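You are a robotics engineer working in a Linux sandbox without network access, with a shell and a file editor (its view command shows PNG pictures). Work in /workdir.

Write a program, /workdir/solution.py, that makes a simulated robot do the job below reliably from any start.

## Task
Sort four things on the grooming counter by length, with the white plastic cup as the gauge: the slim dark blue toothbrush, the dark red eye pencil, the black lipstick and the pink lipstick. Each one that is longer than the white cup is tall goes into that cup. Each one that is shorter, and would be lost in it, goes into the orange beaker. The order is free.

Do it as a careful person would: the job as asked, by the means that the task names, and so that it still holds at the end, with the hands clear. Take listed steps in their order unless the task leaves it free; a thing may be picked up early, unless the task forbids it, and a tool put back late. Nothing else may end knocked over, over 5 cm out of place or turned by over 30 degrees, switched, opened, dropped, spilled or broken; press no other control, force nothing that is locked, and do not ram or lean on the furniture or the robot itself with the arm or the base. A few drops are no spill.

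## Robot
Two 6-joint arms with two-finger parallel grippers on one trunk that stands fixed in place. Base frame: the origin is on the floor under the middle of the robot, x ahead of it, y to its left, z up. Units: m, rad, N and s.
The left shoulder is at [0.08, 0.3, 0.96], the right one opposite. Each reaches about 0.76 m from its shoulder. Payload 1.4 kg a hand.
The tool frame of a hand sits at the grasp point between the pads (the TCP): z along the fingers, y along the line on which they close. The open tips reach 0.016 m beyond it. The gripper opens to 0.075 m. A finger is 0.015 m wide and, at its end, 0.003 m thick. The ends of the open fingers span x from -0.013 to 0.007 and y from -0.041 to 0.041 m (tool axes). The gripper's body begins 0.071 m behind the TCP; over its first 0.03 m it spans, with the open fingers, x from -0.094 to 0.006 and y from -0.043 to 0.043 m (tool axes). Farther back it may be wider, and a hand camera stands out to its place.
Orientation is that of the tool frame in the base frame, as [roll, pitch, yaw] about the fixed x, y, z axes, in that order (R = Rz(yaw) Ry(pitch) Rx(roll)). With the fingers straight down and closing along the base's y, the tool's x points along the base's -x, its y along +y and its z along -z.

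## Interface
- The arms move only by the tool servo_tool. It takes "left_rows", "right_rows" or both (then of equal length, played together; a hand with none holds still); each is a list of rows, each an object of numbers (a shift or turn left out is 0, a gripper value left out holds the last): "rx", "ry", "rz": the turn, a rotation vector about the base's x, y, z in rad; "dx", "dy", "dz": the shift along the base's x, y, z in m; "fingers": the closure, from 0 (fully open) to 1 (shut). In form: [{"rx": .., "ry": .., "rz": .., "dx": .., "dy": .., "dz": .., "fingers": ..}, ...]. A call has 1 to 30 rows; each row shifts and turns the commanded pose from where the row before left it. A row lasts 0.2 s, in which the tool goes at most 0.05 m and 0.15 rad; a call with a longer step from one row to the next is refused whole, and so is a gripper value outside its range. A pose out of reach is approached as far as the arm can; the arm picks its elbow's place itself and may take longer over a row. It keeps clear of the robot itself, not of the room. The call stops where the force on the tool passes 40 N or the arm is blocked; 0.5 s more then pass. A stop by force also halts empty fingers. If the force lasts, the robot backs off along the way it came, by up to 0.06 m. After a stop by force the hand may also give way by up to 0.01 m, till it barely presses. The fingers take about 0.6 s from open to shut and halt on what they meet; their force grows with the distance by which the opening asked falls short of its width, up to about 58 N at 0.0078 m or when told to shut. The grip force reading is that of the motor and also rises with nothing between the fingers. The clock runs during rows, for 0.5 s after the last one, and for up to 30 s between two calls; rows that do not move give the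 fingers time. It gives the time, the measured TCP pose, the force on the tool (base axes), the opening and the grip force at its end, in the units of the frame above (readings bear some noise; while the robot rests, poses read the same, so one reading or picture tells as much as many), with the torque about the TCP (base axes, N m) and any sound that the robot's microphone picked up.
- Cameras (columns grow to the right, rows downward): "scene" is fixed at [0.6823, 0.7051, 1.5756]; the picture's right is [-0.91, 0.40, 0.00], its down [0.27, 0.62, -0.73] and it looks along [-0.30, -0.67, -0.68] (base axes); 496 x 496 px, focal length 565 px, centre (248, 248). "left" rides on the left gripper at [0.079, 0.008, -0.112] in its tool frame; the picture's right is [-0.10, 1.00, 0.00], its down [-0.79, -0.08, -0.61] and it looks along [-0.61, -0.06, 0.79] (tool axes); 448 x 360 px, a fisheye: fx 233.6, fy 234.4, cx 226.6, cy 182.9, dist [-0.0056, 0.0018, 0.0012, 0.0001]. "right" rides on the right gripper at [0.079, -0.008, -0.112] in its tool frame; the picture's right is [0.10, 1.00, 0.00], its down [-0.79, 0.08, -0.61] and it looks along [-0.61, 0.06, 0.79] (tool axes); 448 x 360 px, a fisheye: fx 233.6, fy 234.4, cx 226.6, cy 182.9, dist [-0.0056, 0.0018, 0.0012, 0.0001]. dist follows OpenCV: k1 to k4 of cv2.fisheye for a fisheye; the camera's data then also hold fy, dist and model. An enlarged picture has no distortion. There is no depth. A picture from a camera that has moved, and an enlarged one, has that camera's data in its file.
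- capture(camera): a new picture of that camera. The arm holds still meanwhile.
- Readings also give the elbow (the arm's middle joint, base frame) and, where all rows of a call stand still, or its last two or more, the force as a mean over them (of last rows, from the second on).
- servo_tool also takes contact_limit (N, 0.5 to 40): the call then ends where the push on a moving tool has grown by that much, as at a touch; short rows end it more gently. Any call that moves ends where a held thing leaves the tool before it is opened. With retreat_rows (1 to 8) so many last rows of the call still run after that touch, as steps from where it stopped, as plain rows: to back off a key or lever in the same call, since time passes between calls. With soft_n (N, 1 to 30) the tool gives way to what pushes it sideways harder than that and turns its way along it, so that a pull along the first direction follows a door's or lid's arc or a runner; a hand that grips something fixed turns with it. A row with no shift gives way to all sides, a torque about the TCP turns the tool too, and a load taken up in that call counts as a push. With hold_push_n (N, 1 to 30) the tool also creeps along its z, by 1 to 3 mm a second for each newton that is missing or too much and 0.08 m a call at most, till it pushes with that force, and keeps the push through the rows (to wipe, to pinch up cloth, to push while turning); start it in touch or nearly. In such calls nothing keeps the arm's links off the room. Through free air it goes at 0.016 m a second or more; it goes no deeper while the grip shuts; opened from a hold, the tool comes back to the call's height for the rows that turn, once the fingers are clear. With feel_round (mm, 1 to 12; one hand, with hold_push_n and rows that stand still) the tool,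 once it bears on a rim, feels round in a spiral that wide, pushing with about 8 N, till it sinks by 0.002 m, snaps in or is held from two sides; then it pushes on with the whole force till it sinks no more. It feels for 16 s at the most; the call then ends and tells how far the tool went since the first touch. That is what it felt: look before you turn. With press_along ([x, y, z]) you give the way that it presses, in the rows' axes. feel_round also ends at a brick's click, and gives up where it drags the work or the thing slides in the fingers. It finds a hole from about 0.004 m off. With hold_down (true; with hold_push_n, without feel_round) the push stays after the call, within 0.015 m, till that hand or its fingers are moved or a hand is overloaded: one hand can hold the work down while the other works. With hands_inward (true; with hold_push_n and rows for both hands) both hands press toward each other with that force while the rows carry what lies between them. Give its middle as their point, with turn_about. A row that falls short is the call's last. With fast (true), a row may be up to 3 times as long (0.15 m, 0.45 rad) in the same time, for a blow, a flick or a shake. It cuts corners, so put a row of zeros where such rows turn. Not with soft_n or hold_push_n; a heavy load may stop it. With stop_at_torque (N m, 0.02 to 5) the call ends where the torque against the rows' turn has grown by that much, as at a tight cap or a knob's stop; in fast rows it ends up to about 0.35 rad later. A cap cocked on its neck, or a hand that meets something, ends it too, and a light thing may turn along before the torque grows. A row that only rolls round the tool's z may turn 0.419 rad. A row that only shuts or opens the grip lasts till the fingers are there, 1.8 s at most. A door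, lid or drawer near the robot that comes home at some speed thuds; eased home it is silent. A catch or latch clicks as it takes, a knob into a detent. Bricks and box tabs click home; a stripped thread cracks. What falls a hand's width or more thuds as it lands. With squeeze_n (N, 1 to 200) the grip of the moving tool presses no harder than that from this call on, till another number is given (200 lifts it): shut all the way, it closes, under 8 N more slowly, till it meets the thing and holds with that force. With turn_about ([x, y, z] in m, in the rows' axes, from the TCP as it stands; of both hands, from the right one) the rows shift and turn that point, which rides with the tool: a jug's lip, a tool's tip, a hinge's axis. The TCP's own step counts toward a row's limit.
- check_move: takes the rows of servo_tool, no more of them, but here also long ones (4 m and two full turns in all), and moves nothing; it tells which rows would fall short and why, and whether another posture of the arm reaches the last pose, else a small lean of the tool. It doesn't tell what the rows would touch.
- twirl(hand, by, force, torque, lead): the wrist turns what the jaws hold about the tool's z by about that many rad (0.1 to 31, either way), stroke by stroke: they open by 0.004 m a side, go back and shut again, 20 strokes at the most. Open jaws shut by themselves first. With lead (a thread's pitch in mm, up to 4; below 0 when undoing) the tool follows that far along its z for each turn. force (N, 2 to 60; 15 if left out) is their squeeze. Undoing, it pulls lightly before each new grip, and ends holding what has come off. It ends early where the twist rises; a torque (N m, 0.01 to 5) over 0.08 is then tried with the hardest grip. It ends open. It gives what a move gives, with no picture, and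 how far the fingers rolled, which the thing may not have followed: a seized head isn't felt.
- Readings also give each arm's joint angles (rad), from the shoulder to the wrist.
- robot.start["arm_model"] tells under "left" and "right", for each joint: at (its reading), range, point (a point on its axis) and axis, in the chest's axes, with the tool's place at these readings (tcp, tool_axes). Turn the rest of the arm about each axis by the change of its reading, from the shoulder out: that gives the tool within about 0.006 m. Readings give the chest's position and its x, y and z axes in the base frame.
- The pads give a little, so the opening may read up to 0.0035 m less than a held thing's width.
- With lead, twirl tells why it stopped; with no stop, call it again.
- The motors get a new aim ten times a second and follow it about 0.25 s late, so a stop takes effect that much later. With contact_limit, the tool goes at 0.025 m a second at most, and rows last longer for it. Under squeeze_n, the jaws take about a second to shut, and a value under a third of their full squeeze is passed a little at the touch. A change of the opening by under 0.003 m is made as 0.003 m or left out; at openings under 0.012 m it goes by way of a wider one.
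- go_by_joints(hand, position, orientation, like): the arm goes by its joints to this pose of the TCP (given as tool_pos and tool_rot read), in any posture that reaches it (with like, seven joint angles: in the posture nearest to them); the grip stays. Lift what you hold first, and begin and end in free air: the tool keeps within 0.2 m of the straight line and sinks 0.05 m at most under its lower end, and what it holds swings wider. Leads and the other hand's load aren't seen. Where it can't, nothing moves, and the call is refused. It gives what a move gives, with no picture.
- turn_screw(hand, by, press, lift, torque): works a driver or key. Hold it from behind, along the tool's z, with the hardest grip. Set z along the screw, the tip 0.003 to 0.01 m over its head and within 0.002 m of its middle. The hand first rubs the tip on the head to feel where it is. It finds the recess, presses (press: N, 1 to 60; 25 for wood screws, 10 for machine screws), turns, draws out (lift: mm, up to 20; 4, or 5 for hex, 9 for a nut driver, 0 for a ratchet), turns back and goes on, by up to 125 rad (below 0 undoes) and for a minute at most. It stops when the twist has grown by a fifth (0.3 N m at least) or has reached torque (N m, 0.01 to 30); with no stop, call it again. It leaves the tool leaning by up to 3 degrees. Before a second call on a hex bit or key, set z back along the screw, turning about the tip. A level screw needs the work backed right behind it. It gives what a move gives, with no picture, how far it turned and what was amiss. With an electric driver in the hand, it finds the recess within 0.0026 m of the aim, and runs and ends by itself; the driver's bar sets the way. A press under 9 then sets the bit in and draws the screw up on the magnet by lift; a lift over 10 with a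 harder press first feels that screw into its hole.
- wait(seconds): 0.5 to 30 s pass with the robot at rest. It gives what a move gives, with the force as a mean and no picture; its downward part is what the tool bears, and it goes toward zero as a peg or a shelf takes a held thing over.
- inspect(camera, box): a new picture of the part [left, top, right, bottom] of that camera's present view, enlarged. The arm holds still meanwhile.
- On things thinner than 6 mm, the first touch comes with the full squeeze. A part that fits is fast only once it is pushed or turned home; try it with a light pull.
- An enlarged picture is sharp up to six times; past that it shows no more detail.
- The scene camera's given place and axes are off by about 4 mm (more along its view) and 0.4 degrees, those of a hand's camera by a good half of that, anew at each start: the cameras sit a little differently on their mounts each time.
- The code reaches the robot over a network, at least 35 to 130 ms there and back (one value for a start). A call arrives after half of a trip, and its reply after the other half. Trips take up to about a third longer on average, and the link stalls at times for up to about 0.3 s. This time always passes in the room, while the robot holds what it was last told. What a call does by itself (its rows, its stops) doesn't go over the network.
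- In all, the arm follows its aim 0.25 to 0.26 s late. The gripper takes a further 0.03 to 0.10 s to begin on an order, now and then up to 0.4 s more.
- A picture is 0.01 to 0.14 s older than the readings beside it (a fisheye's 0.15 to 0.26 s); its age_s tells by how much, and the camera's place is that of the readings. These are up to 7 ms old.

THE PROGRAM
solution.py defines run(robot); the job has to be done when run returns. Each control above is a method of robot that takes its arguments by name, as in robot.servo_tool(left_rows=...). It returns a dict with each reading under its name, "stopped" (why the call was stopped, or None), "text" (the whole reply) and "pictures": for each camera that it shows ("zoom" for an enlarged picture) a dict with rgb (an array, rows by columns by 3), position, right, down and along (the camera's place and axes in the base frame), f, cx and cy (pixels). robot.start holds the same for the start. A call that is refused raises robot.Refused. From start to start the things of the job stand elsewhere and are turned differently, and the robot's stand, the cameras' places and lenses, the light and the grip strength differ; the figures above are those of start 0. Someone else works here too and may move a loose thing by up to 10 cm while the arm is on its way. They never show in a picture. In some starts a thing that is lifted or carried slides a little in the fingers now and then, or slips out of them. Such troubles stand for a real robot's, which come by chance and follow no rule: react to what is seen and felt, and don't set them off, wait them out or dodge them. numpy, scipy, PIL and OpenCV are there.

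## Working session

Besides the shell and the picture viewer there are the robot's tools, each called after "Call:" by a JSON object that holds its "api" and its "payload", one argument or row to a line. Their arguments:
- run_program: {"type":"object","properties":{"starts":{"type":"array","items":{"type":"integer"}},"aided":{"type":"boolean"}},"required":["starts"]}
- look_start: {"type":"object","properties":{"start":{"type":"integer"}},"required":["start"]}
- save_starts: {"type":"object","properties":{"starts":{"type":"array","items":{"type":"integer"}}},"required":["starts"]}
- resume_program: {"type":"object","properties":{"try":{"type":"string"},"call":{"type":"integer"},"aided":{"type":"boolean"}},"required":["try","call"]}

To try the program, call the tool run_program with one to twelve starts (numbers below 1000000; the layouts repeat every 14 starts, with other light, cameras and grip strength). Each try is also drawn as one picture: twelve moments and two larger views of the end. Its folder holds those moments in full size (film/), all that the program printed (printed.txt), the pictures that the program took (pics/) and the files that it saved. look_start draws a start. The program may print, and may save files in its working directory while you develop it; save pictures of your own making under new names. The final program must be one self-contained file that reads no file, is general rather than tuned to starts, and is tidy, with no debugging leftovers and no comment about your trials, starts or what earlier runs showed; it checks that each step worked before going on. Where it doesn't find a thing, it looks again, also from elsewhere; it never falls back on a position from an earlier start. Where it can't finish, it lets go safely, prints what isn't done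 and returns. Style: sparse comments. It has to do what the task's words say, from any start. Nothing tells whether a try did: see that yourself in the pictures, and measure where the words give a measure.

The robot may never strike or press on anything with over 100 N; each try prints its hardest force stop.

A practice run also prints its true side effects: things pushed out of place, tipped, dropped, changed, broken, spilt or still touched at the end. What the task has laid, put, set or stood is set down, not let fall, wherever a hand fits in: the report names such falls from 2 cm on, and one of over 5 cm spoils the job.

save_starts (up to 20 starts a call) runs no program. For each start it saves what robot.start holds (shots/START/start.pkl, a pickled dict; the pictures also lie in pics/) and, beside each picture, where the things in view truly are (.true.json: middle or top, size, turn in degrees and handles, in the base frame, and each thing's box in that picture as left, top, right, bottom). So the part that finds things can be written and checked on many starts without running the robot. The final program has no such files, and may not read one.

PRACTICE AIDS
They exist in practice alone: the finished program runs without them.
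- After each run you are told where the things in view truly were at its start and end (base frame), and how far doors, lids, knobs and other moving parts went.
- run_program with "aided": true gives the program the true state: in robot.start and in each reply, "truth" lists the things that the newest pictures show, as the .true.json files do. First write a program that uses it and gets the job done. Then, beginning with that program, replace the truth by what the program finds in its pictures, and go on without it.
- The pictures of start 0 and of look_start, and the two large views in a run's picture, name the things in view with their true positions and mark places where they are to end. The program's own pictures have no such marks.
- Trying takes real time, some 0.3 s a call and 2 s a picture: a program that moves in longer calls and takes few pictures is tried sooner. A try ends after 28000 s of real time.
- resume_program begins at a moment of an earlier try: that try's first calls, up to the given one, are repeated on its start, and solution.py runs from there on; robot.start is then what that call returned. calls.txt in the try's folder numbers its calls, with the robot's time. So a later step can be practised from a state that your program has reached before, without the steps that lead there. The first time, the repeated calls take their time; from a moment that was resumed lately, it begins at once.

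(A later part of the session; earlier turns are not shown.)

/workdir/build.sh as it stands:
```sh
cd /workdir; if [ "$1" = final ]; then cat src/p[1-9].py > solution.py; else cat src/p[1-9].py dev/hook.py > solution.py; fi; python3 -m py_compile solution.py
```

Call:
{"api": "run_program", "payload": {
  "starts": [222,209,400,401,402,403,404,405,406,407,408,409]
}}

```text
start 222: the program ran to its end; ended at 314 s after 173 calls; force stops 0; side effects: none; picture: runs/019_start222/film.png
truly, at the start (base frame, m): eye pencil middle [0.471, -0.128, 0.854], turned 90.0 degrees; rinsing cup middle [0.606, 0.128, 0.898], turned 72.0 degrees; lipstick middle [0.561, -0.19, 0.882], turned 90.0 degrees; measuring beaker middle [0.547, -0.089, 0.89], turned -94.0 degrees; lipstick middle [0.491, 0.0, 0.882], turned 90.0 degrees; spare toothbrush middle [0.514, 0.237, 0.858], turned 66.0 degrees; lipstick cap middle [0.561, -0.19, 0.901], turned 90.0 degrees; lipstick cap middle [0.491, 0.0, 0.901], turned 90.0 degrees; rechargeable battery middle [0.711, 0.14, 0.875], turned 90.0 degrees; rechargeable battery middle [0.701, 0.09, 0.875], turned 90.0 degrees; mouth guard middle [0.751, -0.16, 0.86], turned 90.0 degrees; brush soap bottle middle [0.78, 0.25, 0.906], turned -90.0 degrees; electric toothbrush middle [0.78, 0.36, 0.95], turned -90.0 degrees; brush soap bottle pump middle [0.774, 0.25, 0.99], slid to -0.0 (shut 0.0, open 0.014); make-up drawer middle [0.681, 0.517, 0.707], slid to 0.0 (shut 0.0, open 0.4); bath thermometer middle [0.801, -0.379, 0.856], turned -88.0 degrees
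truly, at the end (base frame, m): eye pencil middle [0.62, 0.118, 0.908], turned 19.0 degrees; rinsing cup middle [0.606, 0.128, 0.898], turned 73.0 degrees; measuring beaker middle [0.547, -0.091, 0.89], turned -96.0 degrees; lipstick middle [0.559, -0.087, 0.886], turned 63.0 degrees; spare toothbrush middle [0.625, 0.117, 0.937], turned -25.0 degrees; lipstick cap middle [0.53, -0.099, 0.905], turned 120.0 degrees; lipstick cap middle [0.559, -0.087, 0.905], turned 63.0 degrees; rechargeable battery middle [0.711, 0.14, 0.875], turned 90.0 degrees; brush soap bottle pump middle [0.774, 0.25, 0.99], slid to -0.0 (shut 0.0, open 0.014); rechargeable battery middle [0.701, 0.09, 0.875], turned 90.0 degrees
truly, parts that move: brush soap bottle pump slides from 0 (shut) to 14 (open) mm: -0 at the start, -0 to -0 on the way, -0 at the end; make-up drawer slides from 0 (shut) to 400 (open) mm: 0 at the start, 0 to 0 on the way, 0 at the end; dental drawer slides from 0 (shut) to 400 (open) mm: 0 at the start, 0 to 0 on the way, 0 at the end; spares drawer slides from 0 (shut) to 400 (open) mm: 0 at the start, 0 to 0 on the way, 0 at the end; toothbrush head turns from 0 (shut) to 360 (open) degrees: -0 at the start, -0 to -0 on the way, -0 at the end; electric toothbrush power button slides from 0 (shut) to 2 (open) mm: -0 at the start, -0 to -0 on the way, -0 at the end
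calls 173 clock 310.0 cpu 97

start 209: the program ran to its end; ended at 257 s after 145 calls; force stops 0; side effects: none; picture: runs/019_start209/film.png
truly, at the start (base frame, m): eye pencil middle [0.5, -0.122, 0.854], turned 82.0 degrees; rinsing cup middle [0.606, 0.123, 0.898], turned 65.0 degrees; lipstick middle [0.564, -0.19, 0.882], turned 90.0 degrees; measuring beaker middle [0.621, -0.047, 0.89], turned 67.0 degrees; lipstick middle [0.494, 0.0, 0.882], turned 90.0 degrees; spare toothbrush middle [0.543, 0.29, 0.858], turned 38.0 degrees; lipstick cap middle [0.564, -0.19, 0.901], turned 90.0 degrees; lipstick cap middle [0.494, 0.0, 0.901], turned 90.0 degrees; gel brush middle [0.735, -0.361, 0.856], turned -92.0 degrees; rechargeable battery middle [0.714, 0.14, 0.875], turned 90.0 degrees; rechargeable battery middle [0.704, 0.09, 0.875], turned 90.0 degrees; electric toothbrush power button middle [0.763, 0.36, 0.94], slid to -0.0 (shut 0.0, open 0.002); mouth guard middle [0.754, -0.16, 0.86], turned 90.0 degrees; brush soap bottle middle [0.78, 0.25, 0.906], turned -90.0 degrees; electric toothbrush middle [0.78, 0.36, 0.95], turned -90.0 degrees; brush soap bottle pump middle [0.774, 0.25, 0.99], slid to -0.0 (shut 0.0, open 0.014)
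truly, at the end (base frame, m): eye pencil middle [0.615, 0.124, 0.907], turned 160.0 degrees; rinsing cup middle [0.606, 0.123, 0.898], turned 65.0 degrees; measuring beaker middle [0.62, -0.047, 0.89], turned 66.0 degrees; spare toothbrush middle [0.59, 0.146, 0.934], turned -95.0 degrees; lipstick cap middle [0.603, -0.041, 0.905], turned 100.0 degrees; lipstick cap middle [0.634, -0.055, 0.905], turned 84.0 degrees; brush soap bottle pump middle [0.774, 0.25, 0.99], slid to -0.0 (shut 0.0, open 0.014); toothbrush head middle [0.772, 0.36, 1.047], turned to -0.0 degrees (shut 0.0, open 360.0); rechargeable battery middle [0.714, 0.14, 0.875], turned 90.0 degrees; rechargeable battery middle [0.704, 0.09, 0.875], turned 90.0 degrees
truly, parts that move: electric toothbrush power button slides from 0 (shut) to 2 (open) mm: -0 at the start, -0 to -0 on the way, -0 at the end; brush soap bottle pump slides from 0 (shut) to 14 (open) mm: -0 at the start, -0 to -0 on the way, -0 at the end; toothbrush head turns from 0 (shut) to 360 (open) degrees: -0 at the start, -0 to -0 on the way, -0 at the end; dental drawer slides from 0 (shut) to 400 (open) mm: 0 at the start, 0 to 0 on the way, 0 at the end; UV sanitiser start button slides from 0 (shut) to 3 (open) mm: -0 at the start, -0 to -0 on the way, -0 at the end; bath thermometer power button slides from 0 (shut) to 2 (open) mm: -0 at the start, -0 to -0 on the way, -0 at the end; make-up drawer slides from 0 (shut) to 400 (open) mm: 0 at the start, 0 to 0 on the way, 0 at the end; water flosser power button slides from 0 (shut) to 3 (open) mm: -0 at the start, -0 to -0 on the way, -0 at the end
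calls 145 clock 253.5 cpu 75

start 400: the program ran to its end; ended at 331 s after 180 calls; force stops 0; side effects: none; picture: runs/019_start400/film.png
truly, at the start (base frame, m): eye pencil middle [0.511, -0.082, 0.854], turned 18.0 degrees; rinsing cup middle [0.604, 0.197, 0.898], turned -106.0 degrees; lipstick middle [0.564, -0.14, 0.882], turned 90.0 degrees; measuring beaker middle [0.618, 0.028, 0.89], turned 14.0 degrees; lipstick middle [0.494, 0.05, 0.882], turned 90.0 degrees; spare toothbrush middle [0.51, 0.336, 0.858], turned 122.0 degrees; lipstick cap middle [0.564, -0.14, 0.901], turned 90.0 degrees; lipstick cap middle [0.494, 0.05, 0.901], turned 90.0 degrees; rechargeable battery middle [0.714, 0.19, 0.875], turned 90.0 degrees; gel brush middle [0.735, -0.311, 0.856], turned -92.0 degrees; rechargeable battery middle [0.704, 0.14, 0.875], turned 90.0 degrees; brush soap bottle middle [0.78, 0.3, 0.906], turned -90.0 degrees; electric toothbrush power button middle [0.763, 0.41, 0.94], slid to -0.0 (shut 0.0, open 0.002); brush soap bottle pump middle [0.774, 0.3, 0.99], slid to -0.0 (shut 0.0, open 0.014); electric toothbrush middle [0.78, 0.41, 0.95], turned -90.0 degrees; bath thermometer middle [0.801, -0.329, 0.856], turned -88.0 degrees
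truly, at the end (base frame, m): eye pencil middle [0.61, 0.203, 0.907], turned 14.0 degrees; rinsing cup middle [0.603, 0.196, 0.898], turned -107.0 degrees; measuring beaker middle [0.618, 0.029, 0.89], turned 15.0 degrees; spare toothbrush middle [0.585, 0.173, 0.933], turned -53.0 degrees; lipstick cap middle [0.601, 0.035, 0.905], turned 89.0 degrees; lipstick cap middle [0.632, 0.024, 0.905], turned 120.0 degrees; rechargeable battery middle [0.714, 0.19, 0.875], turned 90.0 degrees; rechargeable battery middle [0.704, 0.14, 0.875], turned 90.0 degrees; brush soap bottle pump middle [0.774, 0.3, 0.99], slid to -0.0 (shut 0.0, open 0.014)
truly, parts that move: electric toothbrush power button slides from 0 (shut) to 2 (open) mm: -0 at the start, -0 to -0 on the way, -0 at the end; brush soap bottle pump slides from 0 (shut) to 14 (open) mm: -0 at the start, -0 to -0 on the way, -0 at the end; nail drawer slides from 0 (shut) to 400 (open) mm: 0 at the start, 0 to 0 on the way, 0 at the end; dental drawer slides from 0 (shut) to 400 (open) mm: 0 at the start, 0 to 0 on the way, 0 at the end; spares drawer slides from 0 (shut) to 400 (open) mm: 0 at the start, 0 to 0 on the way, 0 at the end; toothbrush head turns from 0 (shut) to 360 (open) degrees: -0 at the start, -0 to -0 on the way, -0 at the end; make-up drawer slides from 0 (shut) to 400 (open) mm: 0 at the start, 0 to 0 on the way, 0 at the end; water flosser power button slides from 0 (shut) to 3 (open) mm: -0 at the start, -0 to -0 on the way, -0 at the end
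calls 180 clock 327.1 cpu 95

start 401: the program ran to its end; ended at 253 s after 143 calls; force stops 0; side effects: none; picture: runs/019_start401/film.png
truly, at the start (base frame, m): eye pencil middle [0.468, -0.178, 0.854], turned 90.0 degrees; rinsing cup middle [0.621, 0.074, 0.898], turned -81.0 degrees; lipstick middle [0.558, -0.24, 0.882], turned 90.0 degrees; measuring beaker middle [0.565, -0.155, 0.89], turned 112.0 degrees; lipstick middle [0.488, -0.05, 0.882], turned 90.0 degrees; spare toothbrush middle [0.508, 0.174, 0.858], turned 127.0 degrees; lipstick cap middle [0.558, -0.24, 0.901], turned 90.0 degrees; lipstick cap middle [0.488, -0.05, 0.901], turned 90.0 degrees; mouth guard middle [0.748, -0.21, 0.86], turned 90.0 degrees; electric toothbrush power button middle [0.763, 0.31, 0.94], slid to -0.0 (shut 0.0, open 0.002); rechargeable battery middle [0.708, 0.09, 0.875], turned 90.0 degrees; make-up drawer middle [0.681, 0.467, 0.707], slid to 0.0 (shut 0.0, open 0.4); jewellery tray middle [0.748, -0.15, 0.858], turned -90.0 degrees; electric toothbrush middle [0.78, 0.31, 0.95], turned -90.0 degrees; dental drawer middle [0.681, -0.108, 0.707], slid to 0.0 (shut 0.0, open 0.4); brush soap bottle middle [0.78, 0.2, 0.906], turned -90.0 degrees
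truly, at the end (base frame, m): eye pencil middle [0.627, 0.083, 0.907], turned 91.0 degrees; rinsing cup middle [0.621, 0.074, 0.898], turned -81.0 degrees; lipstick middle [0.546, -0.159, 0.886], turned 74.0 degrees; measuring beaker middle [0.563, -0.157, 0.89], turned 111.0 degrees; spare toothbrush middle [0.621, 0.05, 0.936], turned -162.0 degrees; lipstick cap middle [0.546, -0.159, 0.905], turned 74.0 degrees; lipstick cap middle [0.577, -0.154, 0.905], turned 72.0 degrees; brush soap bottle pump middle [0.774, 0.2, 0.99], slid to -0.0 (shut 0.0, open 0.014)
truly, parts that move: electric toothbrush power button slides from 0 (shut) to 2 (open) mm: -0 at the start, -0 to -0 on the way, -0 at the end; make-up drawer slides from 0 (shut) to 400 (open) mm: 0 at the start, 0 to 0 on the way, 0 at the end; dental drawer slides from 0 (shut) to 400 (open) mm: 0 at the start, 0 to 0 on the way, 0 at the end; toothbrush head turns from 0 (shut) to 360 (open) degrees: -0 at the start, -0 to -0 on the way, -0 at the end; brush soap bottle pump slides from 0 (shut) to 14 (open) mm: -0 at the start, -0 to -0 on the way, -0 at the end; bath thermometer power button slides from 0 (shut) to 2 (open) mm: -0 at the start, -0 to -0 on the way, -0 at the end; spares drawer slides from 0 (shut) to 400 (open) mm: 0 at the start, 0 to 0 on the way, 0 at the end
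calls 143 clock 248.5 cpu 72

start 402: the program ran to its end; ended at 325 s after 173 calls; force stops 0; side effects: none; picture: runs/019_start402/film.png
truly, at the start (base frame, m): eye pencil middle [0.5, -0.11, 0.854], turned 150.0 degrees; rinsing cup middle [0.667, 0.131, 0.898], turned 48.0 degrees; lipstick middle [0.61, -0.155, 0.882], turned 90.0 degrees; measuring beaker middle [0.63, -0.043, 0.89], turned -27.0 degrees; lipstick middle [0.54, 0.035, 0.882], turned 90.0 degrees; spare toothbrush middle [0.516, 0.269, 0.858], turned 100.0 degrees; lipstick cap middle [0.61, -0.155, 0.901], turned 90.0 degrees; lipstick cap middle [0.54, 0.035, 0.901], turned 90.0 degrees; gel brush middle [0.735, -0.361, 0.856], turned -92.0 degrees; electric toothbrush power button middle [0.763, 0.36, 0.94], slid to -0.0 (shut 0.0, open 0.002); rechargeable battery middle [0.76, 0.175, 0.875], turned 90.0 degrees; brush soap bottle middle [0.78, 0.25, 0.906], turned -90.0 degrees; electric toothbrush middle [0.78, 0.36, 0.95], turned -90.0 degrees; rechargeable battery middle [0.75, 0.125, 0.875], turned 90.0 degrees; brush soap bottle pump middle [0.774, 0.25, 0.99], slid to -0.0 (shut 0.0, open 0.014); make-up drawer middle [0.681, 0.517, 0.707], slid to 0.0 (shut 0.0, open 0.4)
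truly, at the end (base frame, m): eye pencil middle [0.659, 0.123, 0.907], turned -95.0 degrees; rinsing cup middle [0.667, 0.131, 0.898], turned 48.0 degrees; measuring beaker middle [0.63, -0.043, 0.89], turned -27.0 degrees; lipstick middle [0.645, -0.038, 0.886], turned 79.0 degrees; spare toothbrush middle [0.686, 0.147, 0.935], turned 10.0 degrees; lipstick cap middle [0.613, -0.049, 0.905], turned 81.0 degrees; lipstick cap middle [0.645, -0.038, 0.905], turned 79.0 degrees; brush soap bottle pump middle [0.774, 0.25, 0.99], slid to -0.0 (shut 0.0, open 0.014); toothbrush head middle [0.772, 0.36, 1.047], turned to -0.0 degrees (shut 0.0, open 360.0)
truly, parts that move: electric toothbrush power button slides from 0 (shut) to 2 (open) mm: -0 at the start, -0 to -0 on the way, -0 at the end; brush soap bottle pump slides from 0 (shut) to 14 (open) mm: -0 at the start, -0 to -0 on the way, -0 at the end; make-up drawer slides from 0 (shut) to 400 (open) mm: 0 at the start, 0 to 0 on the way, 0 at the end; toothbrush head turns from 0 (shut) to 360 (open) degrees: -0 at the start, -0 to -0 on the way, -0 at the end; dental drawer slides from 0 (shut) to 400 (open) mm: 0 at the start, 0 to 0 on the way, 0 at the end; bath thermometer power button slides from 0 (shut) to 2 (open) mm: -0 at the start, -0 to -0 on the way, -0 at the end; spares drawer slides from 0 (shut) to 400 (open) mm: 0 at the start, 0 to 0 on the way, 0 at the end
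calls 173 clock 321.2 cpu 89

start 403: the program ran to its end; ended at 311 s after 172 calls; force stops 0; side effects: none; picture: runs/019_start403/film.png
truly, at the start (base frame, m): eye pencil middle [0.528, -0.149, 0.854], turned 141.0 degrees; rinsing cup middle [0.6, 0.039, 0.898], turned 92.0 degrees; lipstick middle [0.564, -0.24, 0.882], turned 90.0 degrees; measuring beaker middle [0.639, -0.156, 0.89], turned 88.0 degrees; lipstick middle [0.494, -0.05, 0.882], turned 90.0 degrees; spare toothbrush middle [0.516, 0.282, 0.858], turned 79.0 degrees; lipstick cap middle [0.564, -0.24, 0.901], turned 90.0 degrees; lipstick cap middle [0.494, -0.05, 0.901], turned 90.0 degrees; gel brush middle [0.735, -0.411, 0.856], turned -92.0 degrees; mouth guard middle [0.754, -0.21, 0.86], turned 90.0 degrees; electric toothbrush power button middle [0.763, 0.31, 0.94], slid to -0.0 (shut 0.0, open 0.002); make-up drawer middle [0.681, 0.467, 0.707], slid to 0.0 (shut 0.0, open 0.4); rechargeable battery middle [0.714, 0.09, 0.875], turned 90.0 degrees; electric toothbrush middle [0.78, 0.31, 0.95], turned -90.0 degrees; dental drawer middle [0.681, -0.108, 0.707], slid to 0.0 (shut 0.0, open 0.4); jewellery tray middle [0.754, -0.15, 0.858], turned -90.0 degrees
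truly, at the end (base frame, m): eye pencil middle [0.6, 0.049, 0.907], turned 55.0 degrees; rinsing cup middle [0.6, 0.039, 0.898], turned 92.0 degrees; measuring beaker middle [0.637, -0.157, 0.89], turned 87.0 degrees; spare toothbrush middle [0.616, 0.058, 0.934], turned -102.0 degrees; lipstick cap middle [0.614, -0.16, 0.905], turned 78.0 degrees; lipstick cap middle [0.651, -0.155, 0.905], turned 76.0 degrees; brush soap bottle pump middle [0.774, 0.2, 0.99], slid to -0.0 (shut 0.0, open 0.014)
truly, parts that move: electric toothbrush power button slides from 0 (shut) to 2 (open) mm: -0 at the start, -0 to -0 on the way, -0 at the end; make-up drawer slides from 0 (shut) to 400 (open) mm: 0 at the start, 0 to 0 on the way, 0 at the end; dental drawer slides from 0 (shut) to 400 (open) mm: 0 at the start, 0 to 0 on the way, 0 at the end; toothbrush head turns from 0 (shut) to 360 (open) degrees: -0 at the start, -0 to -0 on the way, -0 at the end; brush soap bottle pump slides from 0 (shut) to 14 (open) mm: -0 at the start, -0 to -0 on the way, -0 at the end; bath thermometer power button slides from 0 (shut) to 2 (open) mm: -0 at the start, -0 to -0 on the way, -0 at the end; spares drawer slides from 0 (shut) to 400 (open) mm: 0 at the start, 0 to 0 on the way, 0 at the end; water flosser power button slides from 0 (shut) to 3 (open) mm: -0 at the start, -0 to -0 on the way, -0 at the end
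calls 172 clock 306.8 cpu 87

start 404: the program ran to its end; ended at 394 s after 208 calls; force stops 0; side effects: none; picture: runs/019_start404/film.png
truly, at the start (base frame, m): eye pencil middle [0.471, -0.128, 0.854], turned 90.0 degrees; rinsing cup middle [0.606, 0.128, 0.898], turned 72.0 degrees; lipstick middle [0.561, -0.19, 0.882], turned 90.0 degrees; measuring beaker middle [0.547, -0.089, 0.89], turned -94.0 degrees; lipstick middle [0.491, 0.0, 0.882], turned 90.0 degrees; spare toothbrush middle [0.514, 0.237, 0.858], turned 66.0 degrees; lipstick cap middle [0.561, -0.19, 0.901], turned 90.0 degrees; lipstick cap middle [0.491, 0.0, 0.901], turned 90.0 degrees; rechargeable battery middle [0.711, 0.14, 0.875], turned 90.0 degrees; rechargeable battery middle [0.701, 0.09, 0.875], turned 90.0 degrees; electric toothbrush power button middle [0.763, 0.36, 0.94], slid to -0.0 (shut 0.0, open 0.002); mouth guard middle [0.751, -0.16, 0.86], turned 90.0 degrees; brush soap bottle middle [0.78, 0.25, 0.906], turned -90.0 degrees; electric toothbrush middle [0.78, 0.36, 0.95], turned -90.0 degrees; brush soap bottle pump middle [0.774, 0.25, 0.99], slid to -0.0 (shut 0.0, open 0.014); make-up drawer middle [0.681, 0.517, 0.707], slid to 0.0 (shut 0.0, open 0.4)
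truly, at the end (base frame, m): eye pencil middle [0.615, 0.127, 0.907], turned -35.0 degrees; rinsing cup middle [0.606, 0.128, 0.898], turned 72.0 degrees; measuring beaker middle [0.547, -0.089, 0.89], turned -94.0 degrees; spare toothbrush middle [0.622, 0.111, 0.936], turned -135.0 degrees; lipstick cap middle [0.527, -0.094, 0.905], turned 124.0 degrees; lipstick cap middle [0.559, -0.083, 0.905], turned 81.0 degrees; rechargeable battery middle [0.711, 0.14, 0.875], turned 90.0 degrees; brush soap bottle pump middle [0.774, 0.25, 0.99], slid to -0.0 (shut 0.0, open 0.014); rechargeable battery middle [0.701, 0.09, 0.875], turned 90.0 degrees
truly, parts that move: electric toothbrush power button slides from 0 (shut) to 2 (open) mm: -0 at the start, -0 to -0 on the way, -0 at the end; brush soap bottle pump slides from 0 (shut) to 14 (open) mm: -0 at the start, -0 to -0 on the way, -0 at the end; make-up drawer slides from 0 (shut) to 400 (open) mm: 0 at the start, 0 to 0 on the way, 0 at the end; dental drawer slides from 0 (shut) to 400 (open) mm: 0 at the start, 0 to 0 on the way, 0 at the end; spares drawer slides from 0 (shut) to 400 (open) mm: 0 at the start, 0 to 0 on the way, 0 at the end; toothbrush head turns from 0 (shut) to 360 (open) degrees: -0 at the start, -0 to -0 on the way, -0 at the end
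calls 208 clock 389.6 cpu 120

start 405: the program ran to its end; ended at 259 s after 146 calls; force stops 0; side effects: none; picture: runs/019_start405/film.png
truly, at the start (base frame, m): eye pencil middle [0.5, -0.122, 0.854], turned 82.0 degrees; rinsing cup middle [0.606, 0.123, 0.898], turned 65.0 degrees; lipstick middle [0.564, -0.19, 0.882], turned 90.0 degrees; measuring beaker middle [0.621, -0.047, 0.89], turned 67.0 degrees; lipstick middle [0.494, 0.0, 0.882], turned 90.0 degrees; spare toothbrush middle [0.543, 0.29, 0.858], turned 38.0 degrees; lipstick cap middle [0.564, -0.19, 0.901], turned 90.0 degrees; lipstick cap middle [0.494, 0.0, 0.901], turned 90.0 degrees; gel brush middle [0.735, -0.361, 0.856], turned -92.0 degrees; rechargeable battery middle [0.714, 0.14, 0.875], turned 90.0 degrees; rechargeable battery middle [0.704, 0.09, 0.875], turned 90.0 degrees; electric toothbrush power button middle [0.763, 0.36, 0.94], slid to -0.0 (shut 0.0, open 0.002); brush soap bottle middle [0.78, 0.25, 0.906], turned -90.0 degrees; electric toothbrush middle [0.78, 0.36, 0.95], turned -90.0 degrees; brush soap bottle pump middle [0.774, 0.25, 0.99], slid to -0.0 (shut 0.0, open 0.014); make-up drawer middle [0.681, 0.517, 0.707], slid to 0.0 (shut 0.0, open 0.4)
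truly, at the end (base frame, m): eye pencil middle [0.61, 0.13, 0.907], turned 44.0 degrees; rinsing cup middle [0.606, 0.123, 0.898], turned 65.0 degrees; measuring beaker middle [0.62, -0.046, 0.89], turned 67.0 degrees; spare toothbrush middle [0.627, 0.136, 0.936], turned -80.0 degrees; lipstick cap middle [0.608, -0.046, 0.905], turned 82.0 degrees; lipstick cap middle [0.635, -0.052, 0.905], turned 90.0 degrees; rechargeable battery middle [0.714, 0.14, 0.875], turned 90.0 degrees; rechargeable battery middle [0.704, 0.09, 0.875], turned 90.0 degrees
truly, parts that move: electric toothbrush power button slides from 0 (shut) to 2 (open) mm: -0 at the start, -0 to -0 on the way, -0 at the end; brush soap bottle pump slides from 0 (shut) to 14 (open) mm: -0 at the start, -0 to -0 on the way, -0 at the end; make-up drawer slides from 0 (shut) to 400 (open) mm: 0 at the start, 0 to 0 on the way, 0 at the end; toothbrush head turns from 0 (shut) to 360 (open) degrees: -0 at the start, -0 to -0 on the way, -0 at the end; dental drawer slides from 0 (shut) to 400 (open) mm: 0 at the start, 0 to 0 on the way, 0 at the end; spares drawer slides from 0 (shut) to 400 (open) mm: 0 at the start, 0 to 0 on the way, 0 at the end; water flosser power button slides from 0 (shut) to 3 (open) mm: -0 at the start, -0 to -0 on the way, -0 at the end
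calls 146 clock 255.9 cpu 76

start 406: the program ran to its end; ended at 447 s after 233 calls; force stops 0; side effects: none; picture: runs/019_start406/film.png
truly, at the start (base frame, m): eye pencil middle [0.503, -0.157, 0.854], turned -121.0 degrees; rinsing cup middle [0.642, 0.176, 0.898], turned 117.0 degrees; lipstick middle [0.61, -0.173, 0.882], turned 90.0 degrees; measuring beaker middle [0.631, -0.052, 0.89], turned -137.0 degrees; lipstick middle [0.54, 0.017, 0.882], turned 90.0 degrees; spare toothbrush middle [0.511, 0.35, 0.858], turned 120.0 degrees; lipstick cap middle [0.61, -0.173, 0.901], turned 90.0 degrees; lipstick cap middle [0.54, 0.017, 0.901], turned 90.0 degrees; gel brush middle [0.735, -0.311, 0.856], turned -92.0 degrees; brush soap bottle middle [0.78, 0.3, 0.906], turned -90.0 degrees; electric toothbrush power button middle [0.763, 0.41, 0.94], slid to -0.0 (shut 0.0, open 0.002); rechargeable battery middle [0.76, 0.157, 0.875], turned 90.0 degrees; brush soap bottle pump middle [0.774, 0.3, 0.99], slid to -0.0 (shut 0.0, open 0.014); electric toothbrush middle [0.78, 0.41, 0.95], turned -90.0 degrees; rechargeable battery middle [0.75, 0.107, 0.875], turned 90.0 degrees; toothbrush head middle [0.772, 0.41, 1.047], turned to -0.0 degrees (shut 0.0, open 360.0)
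truly, at the end (base frame, m): eye pencil middle [0.64, 0.185, 0.907], turned 89.0 degrees; rinsing cup middle [0.643, 0.176, 0.898], turned 118.0 degrees; measuring beaker middle [0.629, -0.053, 0.89], turned -137.0 degrees; spare toothbrush middle [0.651, 0.153, 0.936], turned -149.0 degrees; lipstick cap middle [0.618, -0.052, 0.905], turned 55.0 degrees; lipstick cap middle [0.645, -0.062, 0.905], turned 87.0 degrees; brush soap bottle pump middle [0.774, 0.3, 0.99], slid to -0.0 (shut 0.0, open 0.014)
truly, parts that move: electric toothbrush power button slides from 0 (shut) to 2 (open) mm: -0 at the start, -0 to -0 on the way, -0 at the end; brush soap bottle pump slides from 0 (shut) to 14 (open) mm: -0 at the start, -0 to -0 on the way, -0 at the end; toothbrush head turns from 0 (shut) to 360 (open) degrees: -0 at the start, -0 to -0 on the way, -0 at the end; nail drawer slides from 0 (shut) to 400 (open) mm: 0 at the start, 0 to 0 on the way, 0 at the end; dental drawer slides from 0 (shut) to 400 (open) mm: 0 at the start, 0 to 0 on the way, 0 at the end; bath thermometer power button slides from 0 (shut) to 2 (open) mm: -0 at the start, -0 to -0 on the way, -0 at the end; water flosser power button slides from 0 (shut) to 3 (open) mm: -0 at the start, -0 to -0 on the way, -0 at the end; make-up drawer slides from 0 (shut) to 400 (open) mm: 0 at the start, 0 to 0 on the way, 0 at the end
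calls 233 clock 443.0 cpu 135

start 407: the program ran to its end; ended at 299 s after 169 calls; force stops 0; side effects: none; picture: runs/019_start407/film.png
truly, at the start (base frame, m): eye pencil middle [0.466, -0.078, 0.854], turned 90.0 degrees; rinsing cup middle [0.616, 0.127, 0.898], turned 102.0 degrees; lipstick middle [0.556, -0.14, 0.882], turned 90.0 degrees; measuring beaker middle [0.581, -0.034, 0.89], turned -43.0 degrees; lipstick middle [0.486, 0.05, 0.882], turned 90.0 degrees; spare toothbrush middle [0.535, 0.275, 0.858], turned 106.0 degrees; lipstick cap middle [0.556, -0.14, 0.901], turned 90.0 degrees; lipstick cap middle [0.486, 0.05, 0.901], turned 90.0 degrees; rechargeable battery middle [0.706, 0.19, 0.875], turned 90.0 degrees; rechargeable battery middle [0.696, 0.14, 0.875], turned 90.0 degrees; brush soap bottle middle [0.78, 0.3, 0.906], turned -90.0 degrees; electric toothbrush power button middle [0.763, 0.41, 0.94], slid to -0.0 (shut 0.0, open 0.002); brush soap bottle pump middle [0.774, 0.3, 0.99], slid to -0.0 (shut 0.0, open 0.014); mouth guard middle [0.746, -0.11, 0.86], turned 90.0 degrees; electric toothbrush middle [0.78, 0.41, 0.95], turned -90.0 degrees; toothbrush head middle [0.772, 0.41, 1.047], turned to -0.0 degrees (shut 0.0, open 360.0)
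truly, at the end (base frame, m): eye pencil middle [0.622, 0.133, 0.907], turned 52.0 degrees; rinsing cup middle [0.618, 0.126, 0.898], turned 103.0 degrees; measuring beaker middle [0.581, -0.034, 0.89], turned -43.0 degrees; spare toothbrush middle [0.643, 0.14, 0.934], turned -171.0 degrees; lipstick cap middle [0.571, -0.041, 0.905], turned 106.0 degrees; lipstick cap middle [0.596, -0.028, 0.905], turned 82.0 degrees; rechargeable battery middle [0.706, 0.19, 0.875], turned 90.0 degrees; rechargeable battery middle [0.696, 0.14, 0.875], turned 90.0 degrees; brush soap bottle pump middle [0.774, 0.3, 0.99], slid to -0.0 (shut 0.0, open 0.014)
truly, parts that move: electric toothbrush power button slides from 0 (shut) to 2 (open) mm: -0 at the start, -0 to -0 on the way, -0 at the end; brush soap bottle pump slides from 0 (shut) to 14 (open) mm: -0 at the start, -0 to -0 on the way, -0 at the end; toothbrush head turns from 0 (shut) to 360 (open) degrees: -0 at the start, -0 to -0 on the way, -0 at the end; nail drawer slides from 0 (shut) to 400 (open) mm: 0 at the start, 0 to 0 on the way, 0 at the end; dental drawer slides from 0 (shut) to 400 (open) mm: 0 at the start, 0 to 0 on the way, 0 at the end; bath thermometer power button slides from 0 (shut) to 2 (open) mm: -0 at the start, -0 to -0 on the way, -0 at the end; spares drawer slides from 0 (shut) to 400 (open) mm: 0 at the start, 0 to 0 on the way, 0 at the end; make-up drawer slides from 0 (shut) to 400 (open) mm: 0 at the start, 0 to 0 on the way, 0 at the end
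calls 169 clock 295.7 cpu 89

start 408: the program ran to its end; ended at 417 s after 223 calls; force stops 0; side effects: none; picture: runs/019_start408/film.png
truly, at the start (base frame, m): eye pencil middle [0.522, -0.169, 0.854], turned -141.0 degrees; rinsing cup middle [0.686, 0.114, 0.898], turned -79.0 degrees; lipstick middle [0.628, -0.19, 0.882], turned 90.0 degrees; measuring beaker middle [0.629, -0.057, 0.89], turned 94.0 degrees; lipstick middle [0.558, 0.0, 0.882], turned 90.0 degrees; spare toothbrush middle [0.512, 0.206, 0.858], turned 57.0 degrees; lipstick cap middle [0.628, -0.19, 0.901], turned 90.0 degrees; lipstick cap middle [0.558, 0.0, 0.901], turned 90.0 degrees; gel brush middle [0.735, -0.361, 0.856], turned -92.0 degrees; electric toothbrush power button middle [0.763, 0.36, 0.94], slid to -0.0 (shut 0.0, open 0.002); brush soap bottle middle [0.78, 0.25, 0.906], turned -90.0 degrees; electric toothbrush middle [0.78, 0.36, 0.95], turned -90.0 degrees; brush soap bottle pump middle [0.774, 0.25, 0.99], slid to -0.0 (shut 0.0, open 0.014); make-up drawer middle [0.681, 0.517, 0.707], slid to 0.0 (shut 0.0, open 0.4); bath thermometer middle [0.801, -0.379, 0.856], turned -88.0 degrees; dental drawer middle [0.681, -0.058, 0.707], slid to 0.0 (shut 0.0, open 0.4)
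truly, at the end (base frame, m): eye pencil middle [0.694, 0.106, 0.907], turned -86.0 degrees; rinsing cup middle [0.686, 0.114, 0.898], turned -79.0 degrees; lipstick middle [0.619, -0.062, 0.886], turned 82.0 degrees; measuring beaker middle [0.629, -0.057, 0.89], turned 94.0 degrees; spare toothbrush middle [0.681, 0.088, 0.936], turned -116.0 degrees; lipstick cap middle [0.619, -0.062, 0.905], turned 82.0 degrees; lipstick cap middle [0.642, -0.052, 0.905], turned 84.0 degrees; brush soap bottle pump middle [0.774, 0.25, 0.99], slid to -0.0 (shut 0.0, open 0.014)
truly, parts that move: electric toothbrush power button slides from 0 (shut) to 2 (open) mm: -0 at the start, -0 to -0 on the way, -0 at the end; brush soap bottle pump slides from 0 (shut) to 14 (open) mm: -0 at the start, -0 to -0 on the way, -0 at the end; make-up drawer slides from 0 (shut) to 400 (open) mm: 0 at the start, 0 to 0 on the way, 0 at the end; dental drawer slides from 0 (shut) to 400 (open) mm: 0 at the start, 0 to 0 on the way, 0 at the end; toothbrush head turns from 0 (shut) to 360 (open) degrees: -0 at the start, -0 to -0 on the way, -0 at the end; bath thermometer power button slides from 0 (shut) to 2 (open) mm: -0 at the start, -0 to -0 on the way, -0 at the end; water flosser power button slides from 0 (shut) to 3 (open) mm: -0 at the start, -0 to -0 on the way, -0 at the end
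calls 223 clock 413.5 cpu 125

start 409: the program ran to its end; ended at 250 s after 146 calls; force stops 0; side effects: none; picture: runs/019_start409/film.png
truly, at the start (base frame, m): eye pencil middle [0.527, -0.064, 0.854], turned 74.0 degrees; rinsing cup middle [0.673, 0.173, 0.898], turned -7.0 degrees; lipstick middle [0.647, -0.14, 0.882], turned 90.0 degrees; measuring beaker middle [0.697, -0.023, 0.89], turned 110.0 degrees; lipstick middle [0.577, 0.05, 0.882], turned 90.0 degrees; spare toothbrush middle [0.544, 0.32, 0.858], turned -141.0 degrees; lipstick cap middle [0.647, -0.14, 0.901], turned 90.0 degrees; lipstick cap middle [0.577, 0.05, 0.901], turned 90.0 degrees; gel brush middle [0.735, -0.311, 0.856], turned -92.0 degrees; brush soap bottle middle [0.78, 0.3, 0.906], turned -90.0 degrees; electric toothbrush power button middle [0.763, 0.41, 0.94], slid to -0.0 (shut 0.0, open 0.002); brush soap bottle pump middle [0.774, 0.3, 0.99], slid to -0.0 (shut 0.0, open 0.014); electric toothbrush middle [0.78, 0.41, 0.95], turned -90.0 degrees; bath thermometer middle [0.801, -0.329, 0.856], turned -88.0 degrees; rechargeable battery middle [0.797, 0.19, 0.875], turned 90.0 degrees; toothbrush head middle [0.772, 0.41, 1.047], turned to -0.0 degrees (shut 0.0, open 360.0)
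truly, at the end (base frame, m): eye pencil middle [0.683, 0.176, 0.907], turned 56.0 degrees; rinsing cup middle [0.673, 0.173, 0.898], turned -7.0 degrees; measuring beaker middle [0.694, -0.022, 0.89], turned 114.0 degrees; spare toothbrush middle [0.678, 0.149, 0.936], turned -142.0 degrees; lipstick cap middle [0.693, -0.038, 0.905], turned 129.0 degrees; brush soap bottle pump middle [0.774, 0.3, 0.99], slid to -0.0 (shut 0.0, open 0.014)
truly, parts that move: electric toothbrush power button slides from 0 (shut) to 2 (open) mm: -0 at the start, -0 to -0 on the way, -0 at the end; brush soap bottle pump slides from 0 (shut) to 14 (open) mm: -0 at the start, -0 to -0 on the way, -0 at the end; toothbrush head turns from 0 (shut) to 360 (open) degrees: -0 at the start, -0 to -0 on the way, -0 at the end; nail drawer slides from 0 (shut) to 400 (open) mm: 0 at the start, 0 to 0 on the way, 0 at the end; dental drawer slides from 0 (shut) to 400 (open) mm: 0 at the start, 0 to 0 on the way, 0 at the end; UV sanitiser start button slides from 0 (shut) to 3 (open) mm: -0 at the start, -0 to -0 on the way, -0 at the end; bath thermometer power button slides from 0 (shut) to 2 (open) mm: -0 at the start, -0 to -0 on the way, -0 at the end; water flosser power button slides from 0 (shut) to 3 (open) mm: -0 at the start, -0 to -0 on the way, -0 at the end
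calls 146 clock 246.4 cpu 77
```

```bash
cd /workdir && export OMP_NUM_THREADS=1 OPENBLAS_NUM_THREADS=1 && cat dev/ev.py | head -40; python dev/ev.py runs/019_*; for d in runs/019_*; do echo $d $(cat $d/printed.txt | tr '\n' ' ' | cut -c1-200); done
```

```text
import sys,re
for d in sys.argv[1:]:
    out=[];last=''
    for l in open(d+'/trace.txt'):
        m=re.match(r'\[(\d+) \d+s\]\s+(.*)',l)
        if not m: out.append(l.rstrip());continue
        n,t=m.groups()
        if t.startswith('PLAN'):
            q=t.split();k=[i for i,x in enumerate(q) if x.startswith('c=')][0];out.append('\n   %s %s%s %s'%(q[2][:3],q[k-2][0],q[k-1],q[k][2:]))
        elif t.startswith('insertion'): last=re.search(r'c=(\S+) drop=(\d+)',t).expand(r'c\1 d\2')
        elif t.startswith('widest'): out.append('(%s o%s)'%(last,t.split()[1]))
        elif t.startswith('shut'): out.append(t.split()[1])
        elif re.match(r'(PICK|LOWER|INSERT|SET_DOWN) (False|None)|LOOK_FROM|route',t): out.append('<%s@%s>'%(t[:16],n))
        elif t.startswith('REPLY'): out.append('<%s@%s>'%(t[6:].replace('None','').replace('[]','').strip()[:80],n))
        elif t.startswith('look'):
            m=re.search(r'inhand a=(\S+) s=(\S+)',t)
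            if m and (not out or out[-1]!='%s/%s'%m.groups()): out.append('%s/%s'%m.groups())
            if t.split()[0]!='look1':
                for m in re.finditer(r'(\w\w\w[?!]?(?:<(?:ora|whi)>)?)@\[[^]]*\] el(\S+) az\S+ x\S+ sc(\S+?)(?:;|$| )',t): out.append('{%s:%s %s}'%(t.split()[0][4:],m[1],m[3]))
    print(d.split('/')[-1],' '.join(out))
019_start209 
   pin lD 1.1 {2:too? 0.00} {3:too? 0.00} w=18.6 51/63 {4:too? 0.00} 51/63 {5:eye? 0.00} {5:too? 0.00} 51/63 {6:whi? 0.09} {6:eye? 0.00} {6:too? 0.00} (c0.8 d2 o30) {7:pin<ora> 0.55} 
   bla lD 4.1 {8:eye? 0.00} {9:eye? 0.23} w=20.3 62/59 {11:eye? 0.00} {11:too? 0.00} 62/59 {12:whi? 0.00} {12:too? 0.00} (c3.6 d14 o30) {13:bla<ora> 0.37} 
   eye rD 2.1 w=7.2 77/111 (c1.7 d2 o20) {19:eye<whi> 0.64} 
   too lD 4.6 {20:ora? 0.00} {21:ora? 0.00} w=9.3 64/128 {23:ora? 0.31} 64/128 {24:ora? 0.31} (c2.7 d2 o50) {25:too<whi> 0.39} {26:pin<ora> 0.65} {26:bla<ora> 0.24} {26:eye<whi> 0.56} {26:too?<whi> 0.22}
019_start222 
   pin rD 1.0 {2:too 0.49} w=20.7 46/61 (c0.7 d2 o30) {7:pin<ora> 0.71} 
   bla rD 2.4 w=21.0 44/59 (c2.9 d12 o30) {13:bla<ora> 0.40} 
   eye rD 9.4 {15:too? 0.09} w=25.8 w=6.9 88/116 {17:too? 0.21} 88/116 (c1.6 d2 o17) {19:eye<whi> 0.61} 
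   too lRs 2.1 w=9.0 -72/113 {23:too 0.59} 
   too lD 3.0 w=9.6 75/113 (c2.2 d2 o29) {29:too<whi> 0.66} {30:pin<ora> 0.65} {30:bla<ora> 0.42} {30:eye<whi> 0.42} {30:too<whi> 0.45}
019_start400 
   pin lD 1.1 w=20.9 45/55 (c1.1 d2 o30) {7:pin<ora> 0.80} 
   bla lD 2.2 w=19.0 53/61 (c2.2 d8 o30) {13:bla<ora> 0.54} 
   eye rD 6.0 w=7.2 116/105 (c3.4 d11 o44) {19:eye<whi> 0.73} 
   too lRs 1.3 w=9.1 -69/101 {23:too 0.67} 
   too lD 3.7 w=9.6 73/132 (c2.7 d2 o50) {30:too<whi> 0.48} {31:pin<ora> 0.73} {31:bla<ora> 0.45} {31:eye<whi> 0.68} {31:too<whi> 0.31}
019_start401 
   pin rD 1.0 w=18.7 33/55 (c0.6 d2 o30) {7:pin<ora> 0.60} 
   bla rD 1.6 w=18.6 36/61 (c1.3 d2 o30) {13:bla<ora> 0.33} 
   eye rD 5.9 w=7.0 107/113 (c1.6 d2 o41) {19:eye<whi> 0.65} 
   too lD 3.8 w=9.3 66/128 (c2.3 d2 o50) {25:too<whi> 0.49} {26:pin<ora> 0.63} {26:bla<ora> 0.16} {26:eye<whi> 0.46} {26:too<whi> 0.47}
019_start402 
   pin rD 1.2 w=18.6 51/65 (c1.0 d2 o30) {7:pin<ora> 0.69} 
   bla rD 5.0 w=18.6 58/58 (c2.8 d13 o33) {13:bla<ora> 0.71} 
   eye rD 4.4 w=6.3 72/114 {17:too? 0.00} 72/114 (c2.9 d2 o29) {19:eye<whi> 0.63} 
   too lRs 2.1 w=8.9 -78/104 {23:too 0.60} 
   too lD 3.7 w=9.8 80/121 (c2.6 d2 o50) {29:too<whi> 0.57} {30:pin<ora> 0.72} {30:bla<ora> 0.62} {30:eye<whi> 0.43} {30:too<whi> 0.62}
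019_start403 
   pin rD 1.2 w=18.7 49/57 (c1.3 d2 o30) {7:pin<ora> 0.78} 
   bla rD 4.0 w=18.7 53/63 (c2.4 d11 o30) {13:bla<ora> 0.59} 
   eye rD 2.4 w=7.1 72/107 {18:ora? 0.31} (c1.7 d2 o17) {19:eye<whi> 0.65} 
   too lRs 1.8 w=8.8 -79/105 {23:too 0.72} 
   too lD 3.6 w=9.4 65/118 (c2.7 d2 o20) {29:too<whi> 0.66} {30:pin<ora> 0.78} {30:bla<ora> 0.44} {30:eye<whi> 0.16} {30:too<whi> 0.44}
019_start404 
   pin rD 1.1 w=18.5 49/62 (c1.0 d2 o30) {7:pin<ora> 0.66} 
   bla rD 1.8 {8:too? 0.08} {9:too? 0.03} w=20.4 40/62 (c1.9 d8 o30) {13:bla<ora> 0.47} 
   eye rR 5.2 w=7.0 134/36 {17:eye 0.80} 
   eye lD 1.8 {19:eye 0.80} <PICK None@108> 
   eye lD 1.9 {20:too? 0.15} {21:too? 0.07} w=7.0 69/111 (c1.3 d2 o29) {25:eye<whi> 0.51} 
   too lRs 2.8 w=8.9 -69/96 {29:too 0.68} 
   too lD 2.8 w=9.2 86/121 (c2.4 d2 o50) {35:too<whi> 0.71} {36:pin<ora> 0.70} {36:bla<ora> 0.37} {36:eye<whi> 0.54} {36:too<whi> 0.67}
019_start405 
   pin lD 1.0 w=18.5 50/64 (c1.0 d3 o30) {7:pin<ora> 0.71} 
   bla rD 2.5 w=20.7 45/60 (c2.3 d7 o30) {13:bla<ora> 0.46} 
   eye rD 2.8 w=7.0 104/105 (c1.4 d2 o17) {19:eye<whi> 0.79} 
   too lD 4.7 w=9.5 60/129 (c2.9 d2 o50) {25:too<whi> 0.70} {26:pin<ora> 0.62} {26:bla<ora> 0.36} {26:eye<whi> 0.45} {26:too<whi> 0.54}
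019_start406 
   pin lD 1.4 w=18.7 50/63 {5:eye? 0.00} 50/63 {6:eye? 0.00} (c1.3 d5 o30) {7:pin<ora> 0.71} 
   bla rD 3.0 w=18.5 51/55 (c3.0 d12 o30) {13:bla<ora> 0.56} 
   eye rRs 6.1 w=7.0 -84/72 {17:eye 0.81} 
   eye rD 4.9 w=6.3 99/114 98/114 (c1.8 d2 o23) {24:eye<whi> 0.47} 
   too lRs 5.6 w=9.2 -60/102 {28:too 0.81} 
   too lRs 1.9 w=9.0 -65/99 {32:too 0.81} 
   too lD 3.5 w=9.0 75/121 (c2.8 d2 o50) {38:too<whi> 0.61} {39:pin<ora> 0.73} {39:bla<ora> 0.54} {39:eye<whi> 0.67} {39:too<whi> 0.42}
019_start407 
   pin rD 0.9 w=20.0 52/69 (c0.6 d2 o30) {7:pin<ora> 0.75} 
   bla rD 1.6 w=20.7 35/61 (c0.9 d4 o30) {13:bla<ora> 0.61} 
   eye rD 5.3 w=7.0 117/107 (c2.3 d7 o47) {19:eye<whi> 0.50} 
   too lRs 1.9 w=9.1 -75/111 {23:too 0.70} 
   too lD 3.9 w=9.8 76/115 (c2.9 d2 o20) {29:too<whi> 0.46} {30:pin<ora> 0.79} {30:bla<ora> 0.52} {30:eye<whi> 0.50} {30:too<whi> 0.44}
019_start408 
   pin rD 1.0 w=18.9 54/68 {5:eye? 0.00} 54/68 {6:eye? 0.00} (c0.7 d2 o30) {7:pin<ora> 0.74} 
   bla rD 2.1 w=18.7 41/60 {11:eye? 0.00} 41/60 {12:eye? 0.00} (c1.6 d5 o30) {13:bla<ora> 0.51} 
   eye rR 3.9 w=7.0 113/52 {17:eye 0.76} 
   eye lRs 2.7 w=7.0 -67/87 {21:eye 0.71} 
   eye lD 2.4 w=6.2 71/113 (c1.8 d2 o17) {27:eye<whi> 0.79} 
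   too lRs 2.1 w=9.0 -62/77 {31:too 0.72} 
   too lD 3.0 w=9.1 80/122 (c2.5 d2 o50) {37:too<whi> 0.58} {38:pin<ora> 0.64} {38:bla<ora> 0.62} {38:eye<whi> 0.53} {38:too<whi> 0.37}
019_start409 
   pin rD 3.0 w=18.7 63/60 {5:too? 0.00} 63/60 {6:too? 0.00} (c3.1 d13 o33) {7:pin<ora> 0.75} 
   bla rD 4.3 w=20.9 61/61 {11:too? 0.00} 61/61 {12:too? 0.00} (c3.7 d15 o33) {13:bla<ora> 0.61} 
   eye lD 4.9 {14:too? 0.00} w=6.5 62/110 (c1.6 d2 o23) {19:eye<whi> 0.61} 
   too lD 3.7 w=9.4 110/119 (c2.4 d2 o50) {25:too<whi> 0.57} {26:pin<ora> 0.72} {26:bla<ora> 0.45} {26:eye<whi> 0.60} {26:too<whi> 0.38}
runs/019_start209 calls 145 clock 253.5 cpu 75
runs/019_start222 calls 173 clock 310.0 cpu 97
runs/019_start400 calls 180 clock 327.1 cpu 95
runs/019_start401 calls 143 clock 248.5 cpu 72
runs/019_start402 calls 173 clock 321.2 cpu 89
runs/019_start403 calls 172 clock 306.8 cpu 87
runs/019_start404 calls 208 clock 389.6 cpu 120
runs/019_start405 calls 146 clock 255.9 cpu 76
runs/019_start406 calls 233 clock 443.0 cpu 135
runs/019_start407 calls 169 clock 295.7 cpu 89
runs/019_start408 calls 223 clock 413.5 cpu 125
runs/019_start409 calls 146 clock 246.4 cpu 77
```

View /workdir/runs/019_start409/film.png

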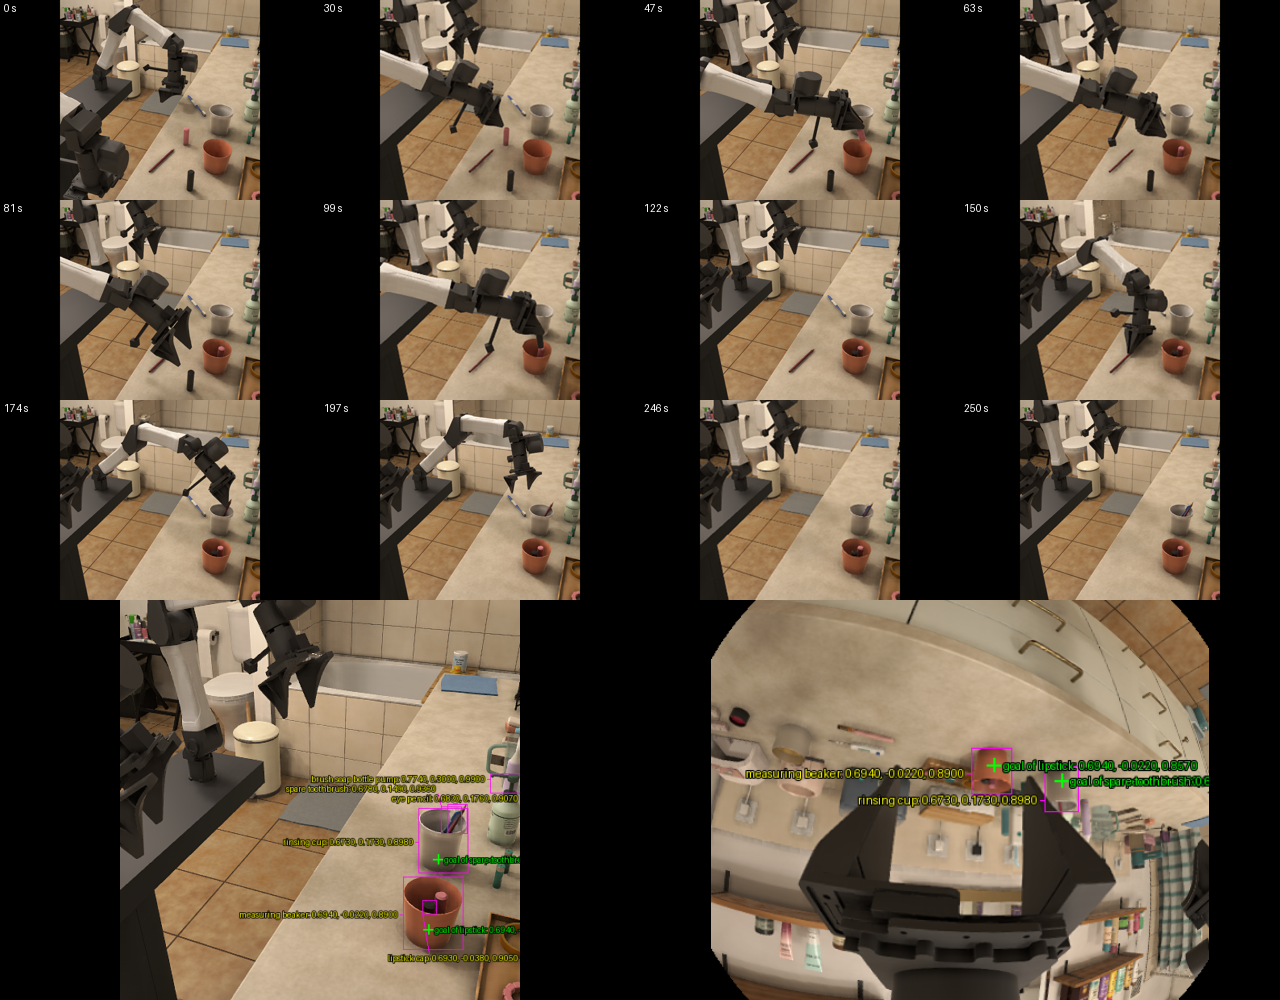

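```bash
cd /workdir && rm -rf src_v7 && cp -r src src_v7 && sh build.sh final && wc -l solution.py && grep -nE "HOOK|pickle|open\(|imwrite|traceback|truth|import |print\(" solution.py; awk 'length>120{print FILENAME": "FNR" "length}' solution.py; python -m pyflakes solution.py 2>&1 | head; grep -nE "^\s*#" solution.py; md5sum solution.py
```

```text
1552 solution.py
6:from dataclasses import dataclass
8:import cv2
9:import numpy as np
10:from scipy.spatial.transform import Rotation
1540:                print(f"Not done: the {thing.name} is not in the {self.vessel_for(thing).name}.")
1542:                print(f"Not confirmed: the {thing.name} was let go in the {thing.place.name} but does not show there.")
1551:            print(f"Stopped early: {error}")
python3.13: No module named pyflakes
17:# ---------------------------------------------------------------- geometry
91:# ---------------------------------------------------------------- the arm's build
99:# The finger's outline in the hand camera: x, distance outward from the pad, z.
179:# ---------------------------------------------------------------- the things
275:# ---------------------------------------------------------------- the filter and the arms
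401:# ---------------------------------------------------------------- pictures
467:        # The direction of edges, as a doubled angle, and how plainly they run that way.
625:# ---------------------------------------------------------------- the model of the counter
957:# ---------------------------------------------------------------- planning
976:    # Foot in the vessel (x, y), drop, lean, heading, roll; foot over the rim (x, y), more lean there.
1050:        # A finger beyond the counter's edge has to be the higher one, or it catches there.
1263:# ---------------------------------------------------------------- the job
1284:    # ---- looking
1343:    # ---- moving
1386:    # ---- the steps
8420d8d00bf0ebdb59741021543a5df6  solution.py
```

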